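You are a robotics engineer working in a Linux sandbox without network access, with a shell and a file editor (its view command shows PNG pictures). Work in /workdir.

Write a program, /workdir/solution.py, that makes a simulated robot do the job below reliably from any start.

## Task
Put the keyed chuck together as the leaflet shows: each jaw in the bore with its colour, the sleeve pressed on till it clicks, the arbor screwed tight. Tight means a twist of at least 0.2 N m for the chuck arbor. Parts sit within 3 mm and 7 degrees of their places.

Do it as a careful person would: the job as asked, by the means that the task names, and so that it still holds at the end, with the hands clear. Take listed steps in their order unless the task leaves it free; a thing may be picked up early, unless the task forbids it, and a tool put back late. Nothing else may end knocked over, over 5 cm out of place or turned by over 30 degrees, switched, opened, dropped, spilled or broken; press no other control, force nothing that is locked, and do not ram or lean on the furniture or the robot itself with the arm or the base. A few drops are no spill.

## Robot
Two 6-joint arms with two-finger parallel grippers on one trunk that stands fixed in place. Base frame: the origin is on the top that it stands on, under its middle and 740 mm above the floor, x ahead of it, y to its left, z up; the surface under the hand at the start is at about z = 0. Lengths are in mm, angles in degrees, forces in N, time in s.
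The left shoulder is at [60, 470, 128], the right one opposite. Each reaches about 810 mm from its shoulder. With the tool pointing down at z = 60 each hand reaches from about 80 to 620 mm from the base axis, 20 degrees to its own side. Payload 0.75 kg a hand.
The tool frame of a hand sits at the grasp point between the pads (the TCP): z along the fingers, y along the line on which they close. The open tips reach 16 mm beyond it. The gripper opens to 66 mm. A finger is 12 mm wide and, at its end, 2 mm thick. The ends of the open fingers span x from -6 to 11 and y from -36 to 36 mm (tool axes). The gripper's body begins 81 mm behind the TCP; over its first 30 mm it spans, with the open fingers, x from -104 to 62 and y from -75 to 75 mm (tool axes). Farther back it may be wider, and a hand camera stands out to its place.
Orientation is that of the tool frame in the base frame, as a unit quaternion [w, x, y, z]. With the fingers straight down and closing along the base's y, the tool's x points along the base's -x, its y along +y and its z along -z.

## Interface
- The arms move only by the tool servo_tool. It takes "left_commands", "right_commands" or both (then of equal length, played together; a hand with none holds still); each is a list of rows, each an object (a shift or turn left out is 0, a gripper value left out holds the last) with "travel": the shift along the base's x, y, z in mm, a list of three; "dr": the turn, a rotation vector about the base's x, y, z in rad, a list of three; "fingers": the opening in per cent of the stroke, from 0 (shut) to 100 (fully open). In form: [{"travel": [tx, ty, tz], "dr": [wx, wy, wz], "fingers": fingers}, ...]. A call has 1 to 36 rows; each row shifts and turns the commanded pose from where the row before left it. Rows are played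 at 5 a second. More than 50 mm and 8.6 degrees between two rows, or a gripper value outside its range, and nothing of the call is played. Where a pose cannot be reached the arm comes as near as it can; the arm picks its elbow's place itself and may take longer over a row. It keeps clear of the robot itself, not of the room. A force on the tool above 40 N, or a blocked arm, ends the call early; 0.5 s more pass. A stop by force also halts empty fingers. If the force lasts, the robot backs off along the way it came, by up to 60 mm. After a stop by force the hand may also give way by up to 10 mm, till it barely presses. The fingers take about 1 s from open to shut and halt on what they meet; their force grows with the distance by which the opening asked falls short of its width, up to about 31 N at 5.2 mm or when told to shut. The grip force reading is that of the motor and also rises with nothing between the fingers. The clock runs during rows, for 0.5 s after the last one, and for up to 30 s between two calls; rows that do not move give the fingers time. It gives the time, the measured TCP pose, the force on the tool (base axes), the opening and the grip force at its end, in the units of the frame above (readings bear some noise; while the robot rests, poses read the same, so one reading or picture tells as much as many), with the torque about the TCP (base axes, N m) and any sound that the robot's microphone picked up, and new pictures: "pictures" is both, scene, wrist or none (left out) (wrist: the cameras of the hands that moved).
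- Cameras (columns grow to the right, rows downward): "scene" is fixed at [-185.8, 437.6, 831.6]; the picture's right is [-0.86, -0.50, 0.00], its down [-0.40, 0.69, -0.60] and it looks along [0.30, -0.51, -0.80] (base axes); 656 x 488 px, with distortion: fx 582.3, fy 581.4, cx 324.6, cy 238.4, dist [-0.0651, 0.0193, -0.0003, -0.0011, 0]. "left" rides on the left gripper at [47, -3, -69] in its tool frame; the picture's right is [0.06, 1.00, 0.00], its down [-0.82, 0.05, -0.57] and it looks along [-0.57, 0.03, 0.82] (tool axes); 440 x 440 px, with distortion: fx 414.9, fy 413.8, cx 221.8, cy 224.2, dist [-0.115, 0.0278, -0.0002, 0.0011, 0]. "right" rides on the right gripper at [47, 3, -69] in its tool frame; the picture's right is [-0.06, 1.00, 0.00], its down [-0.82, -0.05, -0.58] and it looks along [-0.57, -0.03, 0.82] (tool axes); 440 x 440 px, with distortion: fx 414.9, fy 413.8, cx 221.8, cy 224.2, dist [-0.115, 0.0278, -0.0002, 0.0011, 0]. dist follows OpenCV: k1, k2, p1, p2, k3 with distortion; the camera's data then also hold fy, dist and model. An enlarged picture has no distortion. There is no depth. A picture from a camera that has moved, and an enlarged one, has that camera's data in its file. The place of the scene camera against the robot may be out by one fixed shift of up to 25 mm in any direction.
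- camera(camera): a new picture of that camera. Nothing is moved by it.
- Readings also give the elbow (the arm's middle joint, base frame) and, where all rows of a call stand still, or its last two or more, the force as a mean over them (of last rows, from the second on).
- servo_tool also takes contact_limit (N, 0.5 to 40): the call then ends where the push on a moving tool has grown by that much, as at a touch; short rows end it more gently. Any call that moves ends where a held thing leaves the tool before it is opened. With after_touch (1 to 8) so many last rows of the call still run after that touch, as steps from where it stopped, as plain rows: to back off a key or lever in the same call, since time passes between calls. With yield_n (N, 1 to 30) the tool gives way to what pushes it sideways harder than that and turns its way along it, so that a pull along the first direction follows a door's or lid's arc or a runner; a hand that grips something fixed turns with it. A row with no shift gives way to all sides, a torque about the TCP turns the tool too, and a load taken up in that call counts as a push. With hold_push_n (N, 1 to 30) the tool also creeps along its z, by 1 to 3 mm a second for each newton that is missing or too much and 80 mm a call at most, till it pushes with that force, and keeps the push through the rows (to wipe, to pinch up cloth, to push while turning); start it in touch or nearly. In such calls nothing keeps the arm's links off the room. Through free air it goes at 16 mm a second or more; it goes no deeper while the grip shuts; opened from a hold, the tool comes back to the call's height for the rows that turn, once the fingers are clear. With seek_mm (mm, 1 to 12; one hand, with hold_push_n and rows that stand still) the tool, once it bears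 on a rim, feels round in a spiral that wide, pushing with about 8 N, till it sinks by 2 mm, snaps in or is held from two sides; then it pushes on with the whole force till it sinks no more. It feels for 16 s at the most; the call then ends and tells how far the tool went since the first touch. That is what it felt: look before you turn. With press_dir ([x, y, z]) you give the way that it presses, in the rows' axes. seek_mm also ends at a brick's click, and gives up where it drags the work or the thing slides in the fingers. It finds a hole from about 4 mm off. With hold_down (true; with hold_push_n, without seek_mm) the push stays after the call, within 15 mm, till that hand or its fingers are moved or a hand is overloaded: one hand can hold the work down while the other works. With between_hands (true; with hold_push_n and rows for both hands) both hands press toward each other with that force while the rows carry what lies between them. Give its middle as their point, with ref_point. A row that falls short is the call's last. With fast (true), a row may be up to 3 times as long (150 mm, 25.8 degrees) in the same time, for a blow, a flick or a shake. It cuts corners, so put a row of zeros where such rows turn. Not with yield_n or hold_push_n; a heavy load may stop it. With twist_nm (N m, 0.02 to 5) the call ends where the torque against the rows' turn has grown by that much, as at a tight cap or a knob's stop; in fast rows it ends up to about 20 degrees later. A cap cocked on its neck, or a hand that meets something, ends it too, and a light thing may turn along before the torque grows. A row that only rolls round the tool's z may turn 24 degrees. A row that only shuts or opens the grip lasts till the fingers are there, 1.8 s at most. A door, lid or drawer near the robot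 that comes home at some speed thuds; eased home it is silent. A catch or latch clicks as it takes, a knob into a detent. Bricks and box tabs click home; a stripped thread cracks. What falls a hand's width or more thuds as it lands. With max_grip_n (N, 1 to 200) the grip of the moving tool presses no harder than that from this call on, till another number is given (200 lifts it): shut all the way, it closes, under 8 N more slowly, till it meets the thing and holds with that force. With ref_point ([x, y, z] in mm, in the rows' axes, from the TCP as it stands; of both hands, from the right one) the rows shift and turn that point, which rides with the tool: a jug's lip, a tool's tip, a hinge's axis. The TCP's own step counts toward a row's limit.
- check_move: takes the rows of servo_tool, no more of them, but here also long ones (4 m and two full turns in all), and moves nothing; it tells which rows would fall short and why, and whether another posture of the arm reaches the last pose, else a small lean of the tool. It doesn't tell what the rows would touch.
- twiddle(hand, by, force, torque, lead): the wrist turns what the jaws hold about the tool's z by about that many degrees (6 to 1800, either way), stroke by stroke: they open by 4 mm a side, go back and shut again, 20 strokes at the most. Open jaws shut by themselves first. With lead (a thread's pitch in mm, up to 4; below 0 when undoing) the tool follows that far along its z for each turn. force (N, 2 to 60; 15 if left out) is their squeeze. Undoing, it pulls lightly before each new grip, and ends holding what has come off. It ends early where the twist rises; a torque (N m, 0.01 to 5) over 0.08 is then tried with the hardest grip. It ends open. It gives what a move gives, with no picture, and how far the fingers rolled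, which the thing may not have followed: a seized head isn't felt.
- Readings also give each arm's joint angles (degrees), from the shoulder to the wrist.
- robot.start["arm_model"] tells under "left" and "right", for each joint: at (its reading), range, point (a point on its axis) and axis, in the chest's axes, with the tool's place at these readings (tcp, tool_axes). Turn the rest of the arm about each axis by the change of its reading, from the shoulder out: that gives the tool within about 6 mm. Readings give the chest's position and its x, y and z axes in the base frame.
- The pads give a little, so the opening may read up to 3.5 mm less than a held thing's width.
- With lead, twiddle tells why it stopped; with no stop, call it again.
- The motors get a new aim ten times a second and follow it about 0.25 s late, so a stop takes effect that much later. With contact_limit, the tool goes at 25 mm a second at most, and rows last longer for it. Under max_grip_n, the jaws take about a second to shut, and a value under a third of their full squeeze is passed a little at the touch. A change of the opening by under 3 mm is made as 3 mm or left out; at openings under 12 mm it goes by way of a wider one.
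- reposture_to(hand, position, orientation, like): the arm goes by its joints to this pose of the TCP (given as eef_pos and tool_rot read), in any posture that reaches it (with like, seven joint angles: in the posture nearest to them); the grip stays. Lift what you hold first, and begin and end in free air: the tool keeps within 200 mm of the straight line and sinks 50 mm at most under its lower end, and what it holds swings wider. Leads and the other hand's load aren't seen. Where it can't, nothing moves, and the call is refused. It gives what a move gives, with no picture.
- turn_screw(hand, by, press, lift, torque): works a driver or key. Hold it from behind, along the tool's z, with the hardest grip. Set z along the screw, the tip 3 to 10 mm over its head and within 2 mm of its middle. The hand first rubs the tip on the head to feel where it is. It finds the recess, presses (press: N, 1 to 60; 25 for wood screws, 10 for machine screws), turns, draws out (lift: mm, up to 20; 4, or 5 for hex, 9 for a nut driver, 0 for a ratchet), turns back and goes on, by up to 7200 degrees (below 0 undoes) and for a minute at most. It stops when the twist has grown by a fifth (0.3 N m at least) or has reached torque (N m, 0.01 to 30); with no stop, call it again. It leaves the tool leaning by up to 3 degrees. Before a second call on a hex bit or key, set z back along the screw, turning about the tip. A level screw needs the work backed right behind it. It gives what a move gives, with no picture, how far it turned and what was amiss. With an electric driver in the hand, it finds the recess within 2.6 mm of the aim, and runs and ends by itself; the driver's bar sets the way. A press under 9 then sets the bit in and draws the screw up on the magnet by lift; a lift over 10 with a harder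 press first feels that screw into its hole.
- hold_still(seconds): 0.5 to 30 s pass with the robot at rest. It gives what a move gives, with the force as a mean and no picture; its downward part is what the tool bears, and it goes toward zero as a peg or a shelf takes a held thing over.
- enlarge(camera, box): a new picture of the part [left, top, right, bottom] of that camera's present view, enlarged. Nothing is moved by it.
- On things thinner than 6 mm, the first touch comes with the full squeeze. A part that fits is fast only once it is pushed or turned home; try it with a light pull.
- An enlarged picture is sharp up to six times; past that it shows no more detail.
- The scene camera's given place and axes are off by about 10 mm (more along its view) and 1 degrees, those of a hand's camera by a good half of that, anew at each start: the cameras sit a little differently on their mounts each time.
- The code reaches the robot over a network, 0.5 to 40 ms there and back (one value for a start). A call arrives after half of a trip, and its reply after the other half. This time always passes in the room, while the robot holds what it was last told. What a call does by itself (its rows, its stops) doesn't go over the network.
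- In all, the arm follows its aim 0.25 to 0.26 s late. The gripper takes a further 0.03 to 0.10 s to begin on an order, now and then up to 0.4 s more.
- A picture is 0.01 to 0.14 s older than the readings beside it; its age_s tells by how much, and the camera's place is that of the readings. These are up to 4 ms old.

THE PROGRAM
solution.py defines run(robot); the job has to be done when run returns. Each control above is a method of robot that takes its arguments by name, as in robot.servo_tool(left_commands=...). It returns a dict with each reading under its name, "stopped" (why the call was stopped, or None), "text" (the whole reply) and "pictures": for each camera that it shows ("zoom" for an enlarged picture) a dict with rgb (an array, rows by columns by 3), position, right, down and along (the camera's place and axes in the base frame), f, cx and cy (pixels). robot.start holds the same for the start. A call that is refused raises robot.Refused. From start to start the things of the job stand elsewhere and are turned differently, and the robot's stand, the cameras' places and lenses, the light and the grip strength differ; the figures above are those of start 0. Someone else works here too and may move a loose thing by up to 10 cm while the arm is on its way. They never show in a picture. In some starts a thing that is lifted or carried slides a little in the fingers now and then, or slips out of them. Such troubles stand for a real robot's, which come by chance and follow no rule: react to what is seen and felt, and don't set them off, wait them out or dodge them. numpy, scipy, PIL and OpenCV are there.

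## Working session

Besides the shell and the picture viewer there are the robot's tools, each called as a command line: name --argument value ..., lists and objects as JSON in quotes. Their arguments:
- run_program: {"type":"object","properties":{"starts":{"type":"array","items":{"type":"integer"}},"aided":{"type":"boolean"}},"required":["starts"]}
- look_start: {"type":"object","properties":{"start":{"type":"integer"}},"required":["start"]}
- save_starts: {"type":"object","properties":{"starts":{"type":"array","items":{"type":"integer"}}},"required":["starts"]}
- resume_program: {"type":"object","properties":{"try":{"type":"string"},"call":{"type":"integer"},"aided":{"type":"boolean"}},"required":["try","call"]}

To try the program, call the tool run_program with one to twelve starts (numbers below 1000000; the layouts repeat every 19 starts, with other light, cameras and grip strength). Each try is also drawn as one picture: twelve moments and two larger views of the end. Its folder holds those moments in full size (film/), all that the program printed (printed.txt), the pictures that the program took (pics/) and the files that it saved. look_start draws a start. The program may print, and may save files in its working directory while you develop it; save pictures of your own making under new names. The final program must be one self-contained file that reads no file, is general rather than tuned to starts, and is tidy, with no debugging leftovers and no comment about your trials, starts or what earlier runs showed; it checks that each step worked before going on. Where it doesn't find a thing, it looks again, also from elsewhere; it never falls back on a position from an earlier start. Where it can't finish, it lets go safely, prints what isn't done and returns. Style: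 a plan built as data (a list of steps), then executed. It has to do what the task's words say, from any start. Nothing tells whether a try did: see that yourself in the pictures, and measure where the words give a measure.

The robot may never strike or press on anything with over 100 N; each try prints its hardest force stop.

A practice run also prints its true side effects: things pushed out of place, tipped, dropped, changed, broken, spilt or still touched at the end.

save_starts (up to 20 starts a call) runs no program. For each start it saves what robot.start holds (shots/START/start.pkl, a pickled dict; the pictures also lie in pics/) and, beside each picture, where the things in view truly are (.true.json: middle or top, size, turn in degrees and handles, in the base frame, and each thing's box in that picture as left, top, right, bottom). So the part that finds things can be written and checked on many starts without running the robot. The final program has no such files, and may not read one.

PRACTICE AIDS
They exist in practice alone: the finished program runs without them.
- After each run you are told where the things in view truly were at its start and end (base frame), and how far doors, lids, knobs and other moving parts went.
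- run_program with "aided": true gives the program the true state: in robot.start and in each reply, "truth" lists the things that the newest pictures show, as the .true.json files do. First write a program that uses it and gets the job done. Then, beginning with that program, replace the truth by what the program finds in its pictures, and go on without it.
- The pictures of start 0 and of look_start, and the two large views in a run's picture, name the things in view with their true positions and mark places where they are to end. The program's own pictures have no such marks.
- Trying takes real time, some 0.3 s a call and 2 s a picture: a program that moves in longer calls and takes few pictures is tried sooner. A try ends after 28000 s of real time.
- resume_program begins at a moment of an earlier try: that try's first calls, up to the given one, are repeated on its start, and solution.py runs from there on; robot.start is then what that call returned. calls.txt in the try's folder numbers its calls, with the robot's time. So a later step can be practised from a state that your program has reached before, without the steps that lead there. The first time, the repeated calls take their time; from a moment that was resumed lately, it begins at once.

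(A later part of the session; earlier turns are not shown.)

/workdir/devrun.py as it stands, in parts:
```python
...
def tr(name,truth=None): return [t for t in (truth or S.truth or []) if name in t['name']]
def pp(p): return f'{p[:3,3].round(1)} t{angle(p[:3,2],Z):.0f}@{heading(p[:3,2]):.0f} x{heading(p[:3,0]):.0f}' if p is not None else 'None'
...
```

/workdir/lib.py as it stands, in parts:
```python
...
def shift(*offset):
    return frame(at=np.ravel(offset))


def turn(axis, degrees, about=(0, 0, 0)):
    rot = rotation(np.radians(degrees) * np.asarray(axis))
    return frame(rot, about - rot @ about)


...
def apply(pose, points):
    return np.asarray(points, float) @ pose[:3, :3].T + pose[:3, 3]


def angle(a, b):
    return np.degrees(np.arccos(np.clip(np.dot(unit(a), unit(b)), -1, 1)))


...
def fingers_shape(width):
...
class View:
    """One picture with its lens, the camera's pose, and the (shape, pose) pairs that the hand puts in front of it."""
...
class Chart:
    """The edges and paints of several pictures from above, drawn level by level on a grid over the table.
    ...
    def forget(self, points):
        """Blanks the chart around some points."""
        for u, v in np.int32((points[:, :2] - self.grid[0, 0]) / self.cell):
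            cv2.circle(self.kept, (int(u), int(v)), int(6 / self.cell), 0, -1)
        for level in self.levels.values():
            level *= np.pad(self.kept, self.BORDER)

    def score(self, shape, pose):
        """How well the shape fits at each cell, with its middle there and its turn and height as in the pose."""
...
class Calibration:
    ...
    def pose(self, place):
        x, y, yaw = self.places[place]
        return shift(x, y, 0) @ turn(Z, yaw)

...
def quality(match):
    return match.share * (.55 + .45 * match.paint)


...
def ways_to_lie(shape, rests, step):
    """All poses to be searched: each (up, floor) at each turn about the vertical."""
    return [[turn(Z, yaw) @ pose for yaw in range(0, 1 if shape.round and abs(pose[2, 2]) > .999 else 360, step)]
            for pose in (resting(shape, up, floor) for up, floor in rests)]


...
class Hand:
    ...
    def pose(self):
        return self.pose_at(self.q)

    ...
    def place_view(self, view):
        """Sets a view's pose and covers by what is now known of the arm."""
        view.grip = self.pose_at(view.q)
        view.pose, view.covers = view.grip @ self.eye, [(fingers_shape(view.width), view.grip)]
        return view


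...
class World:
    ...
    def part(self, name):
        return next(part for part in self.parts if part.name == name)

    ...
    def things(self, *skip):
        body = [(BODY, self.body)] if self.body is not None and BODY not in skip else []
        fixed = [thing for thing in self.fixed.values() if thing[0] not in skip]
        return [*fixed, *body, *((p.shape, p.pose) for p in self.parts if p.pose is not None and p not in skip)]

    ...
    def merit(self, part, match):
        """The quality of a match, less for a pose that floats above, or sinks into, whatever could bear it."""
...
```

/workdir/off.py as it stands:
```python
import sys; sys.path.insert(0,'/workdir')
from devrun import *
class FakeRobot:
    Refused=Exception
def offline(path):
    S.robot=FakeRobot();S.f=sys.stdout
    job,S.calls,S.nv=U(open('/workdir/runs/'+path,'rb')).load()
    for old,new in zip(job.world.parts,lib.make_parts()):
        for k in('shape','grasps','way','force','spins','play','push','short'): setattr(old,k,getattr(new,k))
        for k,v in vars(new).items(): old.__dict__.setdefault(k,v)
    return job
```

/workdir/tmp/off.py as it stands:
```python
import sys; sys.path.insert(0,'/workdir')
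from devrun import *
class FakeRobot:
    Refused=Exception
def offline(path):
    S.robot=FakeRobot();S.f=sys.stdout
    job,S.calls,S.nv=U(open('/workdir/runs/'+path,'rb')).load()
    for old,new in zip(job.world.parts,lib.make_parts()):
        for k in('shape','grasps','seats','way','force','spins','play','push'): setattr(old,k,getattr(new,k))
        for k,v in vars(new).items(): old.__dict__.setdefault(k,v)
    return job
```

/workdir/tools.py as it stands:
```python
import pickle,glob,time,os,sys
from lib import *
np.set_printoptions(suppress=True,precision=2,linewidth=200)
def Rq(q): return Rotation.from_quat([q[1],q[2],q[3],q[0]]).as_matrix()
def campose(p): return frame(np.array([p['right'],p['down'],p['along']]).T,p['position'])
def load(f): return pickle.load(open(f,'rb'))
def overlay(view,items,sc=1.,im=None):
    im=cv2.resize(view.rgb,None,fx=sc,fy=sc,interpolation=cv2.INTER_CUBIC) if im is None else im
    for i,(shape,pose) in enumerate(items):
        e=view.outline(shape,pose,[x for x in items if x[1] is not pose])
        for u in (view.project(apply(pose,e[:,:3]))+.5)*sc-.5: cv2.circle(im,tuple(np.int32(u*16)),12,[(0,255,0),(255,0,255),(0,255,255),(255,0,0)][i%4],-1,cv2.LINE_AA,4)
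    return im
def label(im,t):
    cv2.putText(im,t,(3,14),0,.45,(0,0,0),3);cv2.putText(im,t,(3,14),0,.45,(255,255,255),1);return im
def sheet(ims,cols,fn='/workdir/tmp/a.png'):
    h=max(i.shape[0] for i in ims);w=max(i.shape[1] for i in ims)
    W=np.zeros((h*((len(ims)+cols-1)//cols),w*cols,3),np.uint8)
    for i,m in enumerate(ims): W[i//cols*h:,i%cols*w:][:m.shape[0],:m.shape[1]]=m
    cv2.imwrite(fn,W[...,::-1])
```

run_program --starts '[9,10,15,16,17,18]' --aided true

```text
start 9: the program ran to its end; ended at 213 s after 86 calls; force stops 0; side effects: none; picture: runs/045_start9/film.png
truly, at the start (base frame, mm): chuck body on its stand middle [172.0, 23.0, 50.0], turned -62.0 degrees; red chuck jaw middle [184.0, 296.0, 36.0], turned -95.0 degrees; yellow chuck jaw middle [180.0, 241.0, 36.0], turned -95.0 degrees; blue chuck jaw middle [175.0, 186.0, 36.0], turned -95.0 degrees; split nut half middle [35.0, 244.0, 12.0], turned 160.0 degrees; split nut half middle [132.0, 204.0, 14.0], turned 0.0 degrees; back ring middle [124.0, -229.0, 20.0], turned -100.0 degrees; knurled sleeve middle [176.0, -110.0, 28.0], turned 84.0 degrees; chuck arbor middle [6.0, -202.0, 13.0], turned 50.0 degrees; chuck leaflet middle [404.0, 92.0, 133.0], turned -93.0 degrees; sleeve board middle [171.0, -189.0, 13.0], turned -100.0 degrees; jaw board middle [135.0, 245.0, 16.0], turned -95.0 degrees
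truly, at the end (base frame, mm): chuck body on its stand middle [172.0, 23.0, 50.0], turned -62.0 degrees; red chuck jaw middle [184.0, 296.0, 36.0], turned -95.0 degrees; yellow chuck jaw middle [180.0, 241.0, 36.0], turned -95.0 degrees; blue chuck jaw middle [175.0, 186.0, 36.0], turned -95.0 degrees; split nut half middle [35.0, 244.0, 12.0], turned 160.0 degrees; split nut half middle [132.0, 204.0, 14.0], turned 0.0 degrees; back ring middle [124.0, -229.0, 20.0], turned -100.0 degrees; knurled sleeve middle [176.0, -110.0, 28.0], turned 84.0 degrees; chuck arbor middle [6.0, -202.0, 13.0], turned 50.0 degrees; sleeve board middle [171.0, -189.0, 13.0], turned -100.0 degrees; jaw board middle [135.0, 245.0, 16.0], turned -95.0 degrees; chuck leaflet middle [404.0, 92.0, 133.0], turned -93.0 degrees

start 10: the program ran to its end; ended at 220 s after 85 calls; force stops 0; side effects: none; picture: runs/045_start10/film.png
truly, at the start (base frame, mm): chuck body on its stand middle [188.0, -25.0, 50.0], turned 165.0 degrees; red chuck jaw middle [202.0, 210.0, 36.0], turned -99.0 degrees; yellow chuck jaw middle [194.0, 155.0, 36.0], turned -99.0 degrees; blue chuck jaw middle [186.0, 101.0, 36.0], turned -99.0 degrees; split nut half middle [139.0, 288.0, 5.0], turned -106.0 degrees; split nut half middle [29.0, 113.0, 12.0], turned -130.0 degrees; back ring middle [82.0, -294.0, 20.0], turned -87.0 degrees; knurled sleeve middle [163.0, -152.0, 28.0], turned 57.0 degrees; chuck arbor middle [147.0, -334.0, 22.0], turned -72.0 degrees; chuck leaflet middle [411.0, 50.0, 133.0], turned -84.0 degrees; sleeve board middle [120.0, -244.0, 13.0], turned -87.0 degrees; jaw board middle [149.0, 162.0, 16.0], turned -99.0 degrees
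truly, at the end (base frame, mm): chuck body on its stand middle [188.0, -25.0, 50.0], turned 165.0 degrees; red chuck jaw middle [202.0, 210.0, 36.0], turned -99.0 degrees; yellow chuck jaw middle [194.0, 155.0, 36.0], turned -99.0 degrees; blue chuck jaw middle [186.0, 101.0, 36.0], turned -99.0 degrees; split nut half middle [139.0, 288.0, 5.0], turned -106.0 degrees; split nut half middle [29.0, 113.0, 12.0], turned -130.0 degrees; back ring middle [82.0, -294.0, 20.0], turned -87.0 degrees; knurled sleeve middle [163.0, -152.0, 28.0], turned 57.0 degrees; chuck arbor middle [147.0, -334.0, 22.0], turned -72.0 degrees; sleeve board middle [120.0, -244.0, 13.0], turned -87.0 degrees; jaw board middle [149.0, 162.0, 16.0], turned -99.0 degrees; chuck leaflet middle [411.0, 50.0, 133.0], turned -84.0 degrees

start 15: the program ran to its end; ended at 213 s after 85 calls; force stops 0; side effects: none; picture: runs/045_start15/film.png
truly, at the start (base frame, mm): chuck body on its stand middle [132.0, -6.0, 50.0], turned -94.0 degrees; red chuck jaw middle [200.0, 288.0, 36.0], turned -93.0 degrees; yellow chuck jaw middle [197.0, 233.0, 36.0], turned -93.0 degrees; blue chuck jaw middle [195.0, 178.0, 36.0], turned -93.0 degrees; split nut half middle [110.0, 137.0, 12.0], turned -159.0 degrees; split nut half middle [70.0, 286.0, 14.0], turned 23.0 degrees; back ring middle [79.0, -280.0, 20.0], turned -67.0 degrees; knurled sleeve middle [105.0, -144.0, 28.0], turned 101.0 degrees; chuck arbor middle [108.0, -211.0, 22.0], turned -76.0 degrees; chuck leaflet middle [377.0, 50.0, 133.0], turned -86.0 degrees; sleeve board middle [96.0, -220.0, 13.0], turned -67.0 degrees; jaw board middle [152.0, 235.0, 16.0], turned -93.0 degrees
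truly, at the end (base frame, mm): chuck body on its stand middle [132.0, -6.0, 50.0], turned -94.0 degrees; yellow chuck jaw middle [197.0, 233.0, 36.0], turned -93.0 degrees; blue chuck jaw middle [195.0, 178.0, 36.0], turned -93.0 degrees; split nut half middle [110.0, 137.0, 12.0], turned -159.0 degrees; split nut half middle [70.0, 286.0, 14.0], turned 23.0 degrees; back ring middle [79.0, -280.0, 20.0], turned -67.0 degrees; knurled sleeve middle [105.0, -144.0, 28.0], turned 101.0 degrees; chuck arbor middle [108.0, -211.0, 22.0], turned -76.0 degrees; sleeve board middle [96.0, -220.0, 13.0], turned -67.0 degrees; jaw board middle [152.0, 235.0, 16.0], turned -93.0 degrees; chuck leaflet middle [377.0, 50.0, 133.0], turned -86.0 degrees

start 16: the program ran to its end; ended at 212 s after 85 calls; force stops 0; side effects: none; picture: runs/045_start16/film.png
truly, at the start (base frame, mm): chuck body on its stand middle [146.0, 55.0, 50.0], turned -85.0 degrees; red chuck jaw middle [208.0, 301.0, 36.0], turned -94.0 degrees; yellow chuck jaw middle [204.0, 247.0, 36.0], turned -94.0 degrees; blue chuck jaw middle [200.0, 192.0, 36.0], turned -94.0 degrees; split nut half middle [173.0, 336.0, 14.0], turned 162.0 degrees; split nut half middle [60.0, 210.0, 14.0], turned -3.0 degrees; back ring middle [76.0, -264.0, 20.0], turned -85.0 degrees; knurled sleeve middle [105.0, -141.0, 28.0], turned -67.0 degrees; chuck arbor middle [189.0, -251.0, 22.0], turned 96.0 degrees; chuck leaflet middle [396.0, 95.0, 133.0], turned -90.0 degrees; jaw board middle [159.0, 250.0, 16.0], turned -94.0 degrees; sleeve board middle [112.0, -213.0, 13.0], turned -85.0 degrees
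truly, at the end (base frame, mm): chuck body on its stand middle [146.0, 55.0, 50.0], turned -85.0 degrees; red chuck jaw middle [208.0, 301.0, 36.0], turned -94.0 degrees; yellow chuck jaw middle [204.0, 247.0, 36.0], turned -94.0 degrees; blue chuck jaw middle [200.0, 192.0, 36.0], turned -94.0 degrees; split nut half middle [173.0, 336.0, 14.0], turned 162.0 degrees; split nut half middle [60.0, 210.0, 14.0], turned -3.0 degrees; back ring middle [76.0, -264.0, 20.0], turned -85.0 degrees; knurled sleeve middle [105.0, -141.0, 28.0], turned -67.0 degrees; chuck arbor middle [189.0, -251.0, 22.0], turned 96.0 degrees; sleeve board middle [112.0, -213.0, 13.0], turned -85.0 degrees; jaw board middle [159.0, 250.0, 16.0], turned -94.0 degrees; chuck leaflet middle [396.0, 95.0, 133.0], turned -90.0 degrees

start 17: the program ran to its end; ended at 208 s after 85 calls; force stops 0; side effects: none; picture: runs/045_start17/film.png
truly, at the start (base frame, mm): chuck body on its stand middle [139.0, -25.0, 50.0], turned -43.0 degrees; red chuck jaw middle [128.0, 236.0, 36.0], turned -96.0 degrees; yellow chuck jaw middle [123.0, 181.0, 36.0], turned -96.0 degrees; blue chuck jaw middle [117.0, 127.0, 36.0], turned -96.0 degrees; split nut half middle [-4.0, 255.0, 14.0], turned -151.0 degrees; split nut half middle [173.0, 292.0, 5.0], turned -102.0 degrees; back ring middle [75.0, -302.0, 20.0], turned -76.0 degrees; knurled sleeve middle [106.0, -207.0, 28.0], turned 134.0 degrees; chuck arbor middle [151.0, -358.0, 13.0], turned -14.0 degrees; chuck leaflet middle [356.0, -93.0, 133.0], turned -95.0 degrees; sleeve board middle [102.0, -245.0, 13.0], turned -76.0 degrees
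truly, at the end (base frame, mm): chuck body on its stand middle [139.0, -25.0, 50.0], turned -43.0 degrees; red chuck jaw middle [128.0, 236.0, 36.0], turned -96.0 degrees; yellow chuck jaw middle [123.0, 181.0, 36.0], turned -96.0 degrees; blue chuck jaw middle [117.0, 127.0, 36.0], turned -96.0 degrees; split nut half middle [-4.0, 255.0, 14.0], turned -151.0 degrees; split nut half middle [173.0, 292.0, 5.0], turned -102.0 degrees; back ring middle [75.0, -302.0, 20.0], turned -76.0 degrees; knurled sleeve middle [106.0, -207.0, 28.0], turned 134.0 degrees; chuck arbor middle [151.0, -358.0, 13.0], turned -14.0 degrees; sleeve board middle [102.0, -245.0, 13.0], turned -76.0 degrees; chuck leaflet middle [356.0, -93.0, 133.0], turned -95.0 degrees; jaw board middle [78.0, 186.0, 16.0], turned -96.0 degrees

start 18: the program ran to its end; ended at 275 s after 114 calls; force stops 0; side effects: none; picture: runs/045_start18/film.png
truly, at the start (base frame, mm): chuck body on its stand middle [142.0, 23.0, 50.0], turned -114.0 degrees; red chuck jaw middle [206.0, 285.0, 36.0], turned -92.0 degrees; yellow chuck jaw middle [204.0, 230.0, 36.0], turned -92.0 degrees; blue chuck jaw middle [202.0, 175.0, 36.0], turned -92.0 degrees; split nut half middle [149.0, 195.0, 14.0], turned 50.0 degrees; split nut half middle [90.0, 132.0, 12.0], turned 112.0 degrees; back ring middle [105.0, -233.0, 20.0], turned -90.0 degrees; knurled sleeve middle [158.0, -101.0, 28.0], turned 172.0 degrees; chuck arbor middle [211.0, -200.0, 39.0], turned -64.0 degrees; chuck leaflet middle [405.0, 59.0, 133.0], turned -91.0 degrees; sleeve board middle [145.0, -185.0, 13.0], turned -90.0 degrees; jaw board middle [159.0, 231.0, 16.0], turned -92.0 degrees
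truly, at the end (base frame, mm): chuck body on its stand middle [142.0, 23.0, 50.0], turned -114.0 degrees; red chuck jaw middle [206.0, 285.0, 36.0], turned -92.0 degrees; yellow chuck jaw middle [204.0, 230.0, 36.0], turned -92.0 degrees; blue chuck jaw middle [202.0, 175.0, 36.0], turned -92.0 degrees; split nut half middle [149.0, 195.0, 14.0], turned 50.0 degrees; split nut half middle [90.0, 132.0, 12.0], turned 112.0 degrees; back ring middle [105.0, -233.0, 20.0], turned -90.0 degrees; knurled sleeve middle [158.0, -101.0, 28.0], turned 172.0 degrees; chuck arbor middle [211.0, -200.0, 39.0], turned -64.0 degrees; jaw board middle [159.0, 231.0, 16.0], turned -92.0 degrees; chuck leaflet middle [405.0, 59.0, 133.0], turned -91.0 degrees; sleeve board middle [145.0, -185.0, 13.0], turned -90.0 degrees
```

```bash
cd /workdir; W=170 ./s 04[45] "SEEN.*\(half\|arbor\|sleeve\|None\)\|TROUBLE\|end real" | sed 's/^[0-9]*:\[[^]]*\] //; s/\.0//g; s/SEEN //; s/ nut half//; s/\[[^]]*\] t/t/'
```

```text
== runs/044_start1
first t180@-118 x-97 [174. 227.   5.] [([80, 243, 12], -108, 17), ([172, 225, 14], -96, 0)]
second t18@116 x-109 [ 82. 245.  13.] [([80, 243, 12], -108, 17), ([172, 225, 14], -96, 0)]
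sleeve t0@-78 x-0 [ 156. -119.   29.] [([157, -119, 28], -142, 0)]
arbor t90@-15 x65 [ 123. -314.   13.] [([126, -314, 13], -12, 90)]
end real 256.64 cpu 66.71
== runs/044_start11
first t19@158 x18 [128. 339.  13.] [([128, 337, 13], 18, 18), ([45, 246, 13], 108, 19)]
second t20@-112 x107 [ 43. 248.  13.] [([128, 337, 13], 18, 18), ([45, 246, 13], 108, 19)]
sleeve t2@-46 x-5 [  48. -149.   28.] [([51, -151, 28], -54, 0)]
arbor t91@87 x1 [ 118. -248.   22.] [([120, -249, 22], 88, 90)]
end real 257.73 cpu 73.61
== runs/044_start14
first t42@70 x84 [214. 301.  12.] [([216, 297, 12], 83, 42), ([80, 296, 13], -109, 19)]
second t20@114 x-109 [ 77. 299.  13.] [([216, 297, 12], 83, 42), ([80, 296, 13], -109, 19)]
sleeve t1@-147 x-1 [  69. -163.   29.] [([68, -165, 28], 10, 0)]
arbor t91@124 x149 [ 173. -267.   22.] [([171, -270, 22], 105, 90)]
end real 2645 cpu 68.81
== runs/044_start2
first t0@134 x107 [148. 163.  14.] [([60, 306, 14], 83, 0), ([138, 164, 14], 107, 0)]
second t0@95 x83 [ 68. 305.  14.] [([60, 306, 14], 83, 0), ([138, 164, 14], 107, 0)]
sleeve t0@36 x3 [ 190. -156.   29.] [([179, -155, 28], 9, 0)]
arbor t91@121 x33 [  14. -211.   13.] [([2, -210, 13], 121, 90)]
end real 255.12 cpu 67.63
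== runs/044_start6
first t16@-62 x169 [139. 133.  12.] [([136, 134, 12], 169, 16), ([140, 333, 14], -74, 0)]
second t0@-54 x-74 [142. 332.  14.] [([136, 134, 12], 169, 16), ([140, 333, 14], -74, 0)]
sleeve t16@165 x-44 [  45. -152.   27.] [([44, -151, 26], -137, 16)]
arbor t86@56 x-136 [  43. -304.   14.] [([44, -303, 14], -123, 86)]
end real 236.70 cpu 66.30
== runs/044_start7
first t0@124 x117 [ 80. 190.  14.] [([131, 149, 13], -5, 19), ([83, 190, 14], 117, 0)]
second t19@-144 x-4 [127. 149.  13.] [([131, 149, 13], -5, 19), ([83, 190, 14], 117, 0)]
sleeve t1@-99 x1 [ 158. -127.   29.] [([160, -126, 28], 6, 0)]
arbor t102@178 x-172 [   8. -204.   12.] [([10, -201, 12], 176, 101)]
end real 259.90 cpu 69.72
== runs/044_start8
first t0@10 x22 [ 77. 293.  14.] [([77, 292, 14], 22, 0), ([159, 288, 14], -108, 0)]
second t0@-156 x-108 [161. 287.  14.] [([77, 292, 14], 22, 0), ([159, 288, 14], -108, 0)]
sleeve t0@157 x3 [ 176. -151.   28.] [([178, -148, 28], 154, 0)]
arbor t91@29 x46 [  39. -321.   13.] [([42, -318, 13], 30, 90)]
end real 266.52 cpu 72.91
== runs/045_start10
first t0@-142 x-106 [138. 287.   5.] [([139, 288, 5], -106, 0), ([29, 113, 12], -130, 90)]
second t90@139 x-132 [ 26. 111.  12.] [([139, 288, 5], -106, 0), ([29, 113, 12], -130, 90)]
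sleeve t0@-73 x-4 [ 159. -155.   29.] [([163, -152, 28], 57, 0)]
arbor t90@-75 x-160 [ 142. -336.   22.] [([147, -334, 22], -72, 90)]
end real 247.53 cpu 73.78
== runs/045_start15
first t0@6 x23 [ 71. 289.  14.] [([110, 137, 12], -159, 20), ([70, 286, 14], 23, 0)]
second t20@-80 x-159 [110. 140.  12.] [([110, 137, 12], -159, 20), ([70, 286, 14], 23, 0)]
sleeve t0@-174 x-20 [ 104. -143.   28.] [([105, -144, 28], 101, 0)]
arbor t90@-77 x-1 [ 106. -210.   22.] [([108, -211, 22], -76, 90)]
end real 234.58 cpu 68.55
== runs/045_start16
first t0@-121 x161 [171. 333.  14.] [([173, 336, 14], 162, 0), ([60, 210, 14], -3, 0)]
second t0@79 x-4 [ 56. 210.  14.] [([173, 336, 14], 162, 0), ([60, 210, 14], -3, 0)]
sleeve t0@103 x2 [  96. -143.   28.] [([105, -141, 28], -67, 0)]
arbor t91@96 x15 [ 177. -254.   22.] [([189, -251, 22], 96, 90)]
end real 247.65 cpu 74.81
== runs/045_start17
first t0@-117 x-102 [182. 291.   5.] [([-4, 255, 14], -151, 0), ([173, 292, 5], -102, 0)]
second t0@-158 x-151 [  4. 254.  14.] [([-4, 255, 14], -151, 0), ([173, 292, 5], -102, 0)]
sleeve t0@2 x-4 [ 112. -209.   29.] [([106, -207, 28], 134, 0)]
arbor t90@-14 x73 [ 156. -359.   13.] [([151, -358, 13], -14, 90)]
end real 231.28 cpu 65.68
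== runs/045_start18
TROUBLE the arbor was not found on the table
first t21@-92 x112 [ 92. 133.  12.] [([149, 195, 14], 50, 0), ([90, 132, 12], 112, 21)]
second t0@103 x50 [151. 196.  14.] [([149, 195, 14], 50, 0), ([90, 132, 12], 112, 21)]
sleeve t0@10 x1 [ 159. -100.   30.] [([158, -101, 28], 172, 0)]
arbor None False [([211, -200, 39], -64, 32)]
end real 298.65 cpu 1108
== runs/045_start9
first t42@176 x160 [ 31. 243.  12.] [([35, 244, 12], 160, 41), ([132, 204, 14], 0, 0)]
second t0@14 x-0 [128. 203.  14.] [([35, 244, 12], 160, 41), ([132, 204, 14], 0, 0)]
sleeve t1@-72 x-3 [ 172. -110.   29.] [([176, -110, 28], 84, 0)]
arbor t91@50 x-16 [   2. -203.   13.] [([6, -202, 13], 50, 90)]
end real 235.53 cpu 66.32
```

```bash
cd /workdir && grep -n "found\|locate\|scan" runs/044_start1/out.txt | tail -9 | cut -c1-170; grep -n "found\|locate" runs/044_start14/out.txt | tail -3| cut -c1-170;  grep -n "found ARB\|locate\|scan" runs/045_start18/out.txt | tail -12| cut -c1-170; python - <<'E'
from tools import *
def V(run,n):
    d=load(f'runs/{run}/v{n:03d}.pkl');v=View(d['pic'],d['pose']);v.covers=[(fingers_shape(d['width']),d['grip'])]
    it=[(getattr(sys.modules['lib'],s),v.pose@p) for k,s,p,w in load(f'runs/{run}/fits.pkl') if k==n and s in('HALF','ARBOR') and w=='find']
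    return label(overlay(v,it[-1:]),f'{run} {n}')
sheet([V('044_start1',33),V('044_start1',34),V('044_start14',37),V('044_start14',38),V('045_start18',27),V('045_start18',30),V('045_start18',37),V('045_start18',38)],4)
E
```

```text
51:[71 160s]    found ARBOR 0.71 [ 123. -314.   12.] t91; 0.47 [ 102. -308.   13.] t90; 0.22 [ 309. -160.   13.] t87;
52:[71 160s] locate first nut half cpu58
53:[76 185s]    found HALF 0.51 [174. 227.   5.] t179;
54:[76 185s]    found HALF 0.51 [174. 226.  13.] t5;
55:[76 185s] locate second nut half cpu62
56:[80 196s]    found HALF 0.56 [ 82. 245.  11.] t18;
57:[80 196s]    found HALF 0.40 [ 82. 245.  11.] t16;
58:[80 196s] locate arbor cpu66
59:[85 210s]    found ARBOR 0.73 [ 123. -314.   13.] t90;
58:[82 205s] locate arbor cpu66
59:[87 222s]    found ARBOR 0.57 [ 173. -267.   22.] t91;
60:[87 222s]    found ARBOR 0.57 [ 173. -267.   22.] t91;
53:[71 158s] locate first nut half cpu62
56:[76 191s] locate second nut half cpu68
59:[80 203s] locate arbor cpu72
60:[80 203s] scan right   cpu72
61:[93 224s]    found ARBOR 0.15 [  82. -273.   10.] t98; 0.14 [ 191. -274.   21.] t107; 0.13 [ 162. -276.   20.] t99;
62:[93 224s]    found ARBOR 0.15 [  82. -273.   10.] t98; 0.14 [ 191. -274.   21.] t107; 0.13 [ 162. -276.   20.] t99;
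63:[93 224s] scan right   cpu86
64:[101 246s]    found ARBOR 0.24 [307. -78.  25.] t77; 0.20 [ 309. -107.   20.] t88; 0.17 [  80. -108.   22.] t91;
65:[101 246s]    found ARBOR 0.24 [307. -78.  25.] t77; 0.20 [ 309. -107.   20.] t88; 0.17 [  80. -108.   22.] t91;
66:[101 246s] scan left   cpu97
67:[114 275s]    found ARBOR 0.19 [103. 325.   8.] t90; 0.16 [ 66. 358.  17.] t115; 0.14 [156.  93.  22.] t73;
68:[114 275s]    found ARBOR 0.19 [103. 325.   8.] t90; 0.16 [ 66. 358.  17.] t115; 0.14 [156.  93.  22.] t73;
```

View /workdir/tmp/a.png

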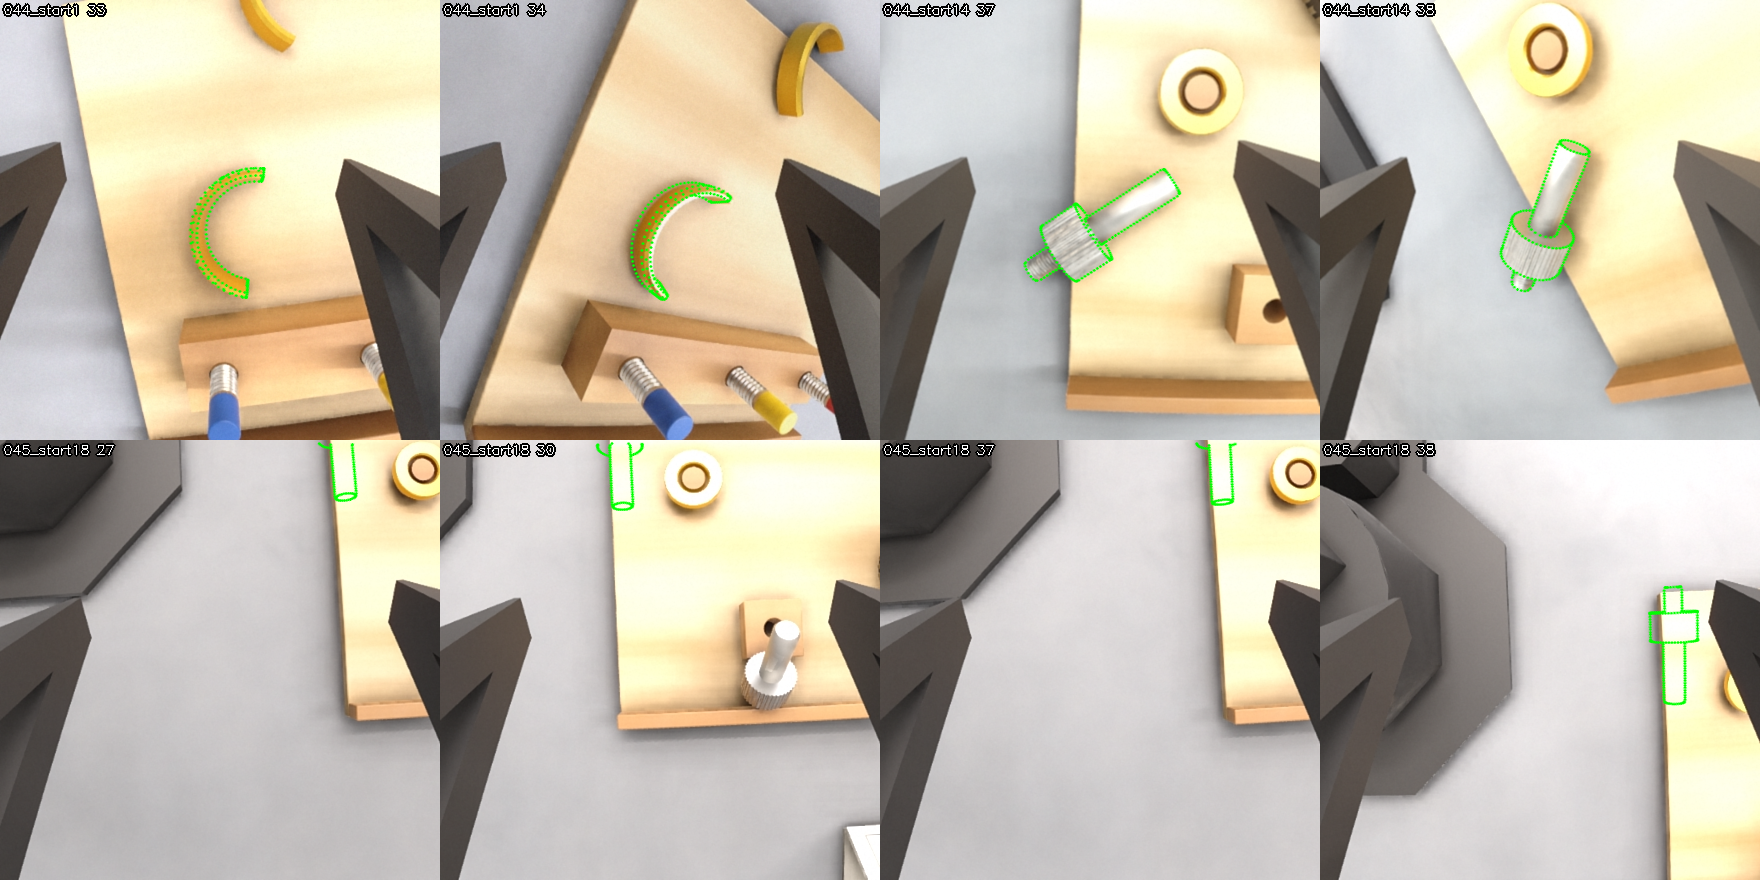

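```bash
cd /workdir && cat > rescan.py <<'E'
from off import *
def views(job,run,ns):
    out=[]
    for n in ns:
        d=load(f'runs/{run}/v{n:03d}.pkl');v=View(d['pic'],d['pose']);v.hand=job.hands[d['hand']];v.q=d['q'];v.width=d['width'];v.n=n;v.picture=d['pic'];out.append(v.hand.place_view(v))
    return out
def ck(run):
    f=glob.glob(f'runs/{run}/ck_seen.pkl') or sorted(glob.glob(f'runs/{run}/ck_[0-9]*.pkl'),key=lambda f:int(f.split('_')[-1][:-4]))[2:3]
    return offline(f[0][5:])
if __name__=='__main__':
  for run in('045_start18','043_start5'):
    job=ck(run);w=job.world;vs=views(job,run,range(27,33));p=w.part('arbor');p.pose=None
    T=tr('arbor',load(f'runs/{run}/v030.pkl')['truth']);print(T)
    c=np.array(T[0]['centre']);middle=-245
    for known in([*w.fixed.values(),(BODY,w.body)],[]):
        chart=Chart(vs,(-70,330,middle-205,middle+205),1.7,known)
        for o in w.parts:
            if o.pose is not None: chart.forget(apply(o.pose,o.shape.points))
        for (up,fl),g in zip(RESTS['arbor'],ways_to_lie(ARBOR,RESTS['arbor'],15)):
            if 20<angle(up,Z)<40 or angle(up,Z)==90:
                s=np.array([chart.score(ARBOR,q) for q in g]);near=norm(chart.grid-c[:2],axis=2)<10
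                print(len(known),angle(up,Z).round(),fl,'true',s[:,near].max().round(3),'all',s.max().round(3))
    ms=[fit(vs,ARBOR,shift(c)@turn(Z,a)@turn(Y,31)@shift(0,0,-33),(12,5),w.things(),(6,4,3,2)) for a in range(0,360,20)];m=max(ms,key=quality);print(quality(m),w.merit(p,m),pp(m.pose),m.count,m.share,m.paint)
E
python rescan.py
```

```text
[{'name': 'chuck arbor', 'centre': [211.0, -200.0, 39.0], 'size': [25.0, 25.0, 66.0], 'yaw': -64.0, 'tilt': 32, 'foot_top_z': [2.0, 76.0]}]
7 30.0 0 true 0.256 all 0.257
7 30.0 9 true 0.294 all 0.294
7 90.0 0 true 0.224 all 0.329
7 90.0 9 true 0.215 all 0.328
0 30.0 0 true 0.325 all 0.325
0 30.0 9 true 0.38 all 0.38
0 90.0 0 true 0.225 all 0.355
0 90.0 9 true 0.233 all 0.349
0.7024570394743419 0.7024570394743419 [ 229.8 -199.6   10.6] t32@178 x178 356 0.7493887348543727 0.8608296981935079
[{'name': 'chuck arbor', 'centre': [210.0, -178.0, 39.0], 'size': [25.0, 25.0, 66.0], 'yaw': 103.0, 'tilt': 31, 'foot_top_z': [4.0, 75.0]}]
7 30.0 0 true 0.25 all 0.25
7 30.0 9 true 0.287 all 0.287
7 90.0 0 true 0.205 all 0.303
7 90.0 9 true 0.232 all 0.305
0 30.0 0 true 0.283 all 0.283
0 30.0 9 true 0.314 all 0.314
0 90.0 0 true 0.244 all 0.324
0 90.0 9 true 0.252 all 0.314
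0.6673145754665897 0.6673145754665897 [ 193.4 -183.9   11.2] t30@19 x20 433 0.735901379500117 0.7928864868033839
```

```bash
cd /workdir && for n in 1 2 4; do echo == $n; grep -n "scan\|TROUBLE\|found JAW" runs/043_start$n/out.txt | sed -n '6,22p' | cut -c1-150; done; python - <<'E'
from tools import *
for r,a,b in(('043_start1',50,62),('043_start2',60,72),('043_start4',63,80)):
    print(r,[(n,(d:=load(f'runs/{r}/v{n:03d}.pkl'))['call'],d['grip'][:3,3].round().astype(int).tolist()) for n in range(a,b)])
E
```

```text
== 1
60:[76 182s]    found JAW 0.76 [208. 335.  37.] t0;
95:[107 232s]    found JAW 0.71 [216. 281.  37.] t1;
96:[107 232s] TROUBLE no hand can bring the yellow jaw to its place
102:[113 244s]    found JAW 0.73 [217. 281.  36.] t1;
103:[113 244s] TROUBLE no hand can bring the yellow jaw to its place
109:[119 254s]    found JAW 0.71 [216. 281.  37.] t0;
119:[130 283s] TROUBLE the right arm was stopped: stopped in row 6 (right hand): the held thing left the tool; the commanded pose is now the measured 
125:[132 284s] scan left   cpu71
126:[145 305s]    found JAW 0.37 [116. 171.   2.] t90; 0.20 [124. 381.   8.] t89; 0.18 [150. 407.   9.] t87;
127:[145 305s]    found JAW 0.37 [116. 171.   2.] t90; 0.20 [124. 381.   8.] t89; 0.18 [150. 407.   9.] t87;
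128:[149 319s]    found JAW 0.23 [208. 334.  30.] t9;
129:[149 319s]    found JAW 0.15 [226. 328.   5.] t84; 0.12 [211. 347.   6.] t73;
130:[153 329s]    found JAW 0.30 [118. 173.   2.] t91;
131:[153 329s]    found JAW 0.26 [117. 172.   4.] t86; 0.21 [132. 167.   8.] t98;
132:[157 338s]    found JAW 0.09 [218. 245.  32.] t10;
133:[157 338s]    found JAW 0.26 [214. 221.  34.] t1; 0.10 [239. 229.   5.] t91;
134:[157 338s] scan left   cpu84
== 2
61:[77 188s]    found JAW 0.74 [195. 313.  37.] t0;
96:[111 244s]    found JAW 0.78 [211. 260.  37.] t0;
131:[148 304s]    found JAW 0.78 [226. 206.  37.] t1;
173:[203 394s] TROUBLE the blue jaw is not on the chuck
179:[205 396s] scan left   cpu76
180:[213 407s]    found JAW 0.38 [311. 109.  18.] t87; 0.33 [193.  87.  12.] t74; 0.20 [231.  74.   9.] t95;
181:[213 407s]    found JAW 0.38 [311. 109.  18.] t87; 0.33 [193.  87.  12.] t74; 0.20 [231.  74.   9.] t95;
182:[217 423s]    found JAW 0.09 [300. 120.  17.] t92;
183:[217 423s]    found JAW 0.36 [317.  89.  13.] t90; 0.29 [316. 126.   3.] t94;
184:[221 432s]    found JAW 0.15 [188.  84.  15.] t74;
185:[221 432s]    found JAW 0.25 [187.  87.   8.] t90; 0.10 [208. 102.  13.] t92;
186:[221 432s] scan left   cpu87
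187:[233 449s]    found JAW 0.21 [233.  67.   5.] t96; 0.19 [195.  93.  27.] t5; 0.18 [207. 104.  10.] t76;
188:[233 449s]    found JAW 0.21 [233.  67.   5.] t96; 0.19 [195.  93.  27.] t5; 0.18 [207. 104.  10.] t76;
189:[237 463s]    found JAW 0.05 [233. 259.  35.] t4;
190:[237 463s]    found JAW 0.35 [223. 272.  14.] t91; 0.33 [229. 251.  14.] t90;
191:[237 463s] scan right   cpu96
== 4
64:[77 188s]    found JAW 0.75 [209. 294.  36.] t0;
99:[111 243s]    found JAW 0.75 [214. 239.  36.] t0;
134:[146 304s]    found JAW 0.74 [220. 184.  35.] t1;
194:[229 432s] TROUBLE the blue jaw is not on the chuck
200:[231 434s] scan left   cpu79
201:[239 446s]    found JAW 0.69 [301.  77.   6.] t93; 0.26 [293.  38.   7.] t102; 0.15 [315.  49.  10.] t110;
202:[243 456s]    found JAW 0.65 [301.  76.   5.] t91;
203:[243 456s] TROUBLE no hand can bring the blue jaw to its place
209:[249 465s]    found JAW 0.68 [301.  76.   4.] t91;
210:[249 465s] TROUBLE no hand can bring the blue jaw to its place
216:[255 474s]    found JAW 0.69 [301.  76.   5.] t92;
217:[255 474s] TROUBLE no hand can bring the blue jaw to its place
223:[261 482s]    found JAW 0.68 [301.  76.   5.] t91;
224:[261 482s] TROUBLE no hand can bring the blue jaw to its place
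230:[267 492s]    found JAW 0.67 [301.  76.   5.] t91;
231:[267 492s] TROUBLE no hand can bring the blue jaw to its place
237:[273 502s]    found JAW 0.66 [301.  76.   4.] t91;
043_start1 [(50, 135, [205, 340, 168]), (51, 137, [83, 339, 171]), (52, 139, [84, 245, 168]), (53, 141, [205, 245, 172]), (54, 143, [203, 150, 171]), (55, 145, [84, 149, 171]), (56, 147, [191, 322, 113]), (57, 149, [255, 328, 99]), (58, 151, [126, 150, 80]), (59, 153, [87, 209, 68]), (60, 155, [203, 229, 113]), (61, 157, [226, 173, 97])]
043_start2 [(60, 201, [176, 55, 144]), (61, 203, [210, 72, 139]), (62, 207, [205, 95, 170]), (63, 209, [83, 96, 170]), (64, 211, [109, -1, 171]), (65, 213, [207, 0, 171]), (66, 215, [300, 94, 94]), (67, 217, [249, 102, 69]), (68, 219, [208, 74, 86]), (69, 221, [150, 101, 77]), (70, 223, [204, 342, 171]), (71, 225, [86, 340, 170])]
043_start4 [(63, 227, [267, 27, 151]), (64, 229, [218, 53, 133]), (65, 233, [204, 96, 172]), (66, 235, [85, 94, 169]), (67, 237, [84, 2, 173]), (68, 239, [206, -1, 171]), (69, 241, [297, 54, 86]), (70, 243, [245, 71, 77]), (71, 247, [299, 54, 88]), (72, 249, [246, 74, 73]), (73, 253, [280, 71, 90]), (74, 255, [272, 29, 76]), (75, 259, [299, 53, 87]), (76, 261, [254, 48, 73]), (77, 265, [301, 53, 91]), (78, 267, [244, 77, 73]), (79, 271, [280, 64, 88])]
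```

```bash
cd /workdir && python - <<'E'
from tools import *
def V(run,n):
    d=load(f'runs/{run}/v{n:03d}.pkl');return label(d['pic']['rgb'].copy(),f'{run} {n}')
sheet([V('043_start1',n) for n in(49,53,54)]+[V('043_start2',n) for n in(62,65)]+[V('043_start4',n) for n in(68,69,70)],4)
E
```

```text
(no output)
```

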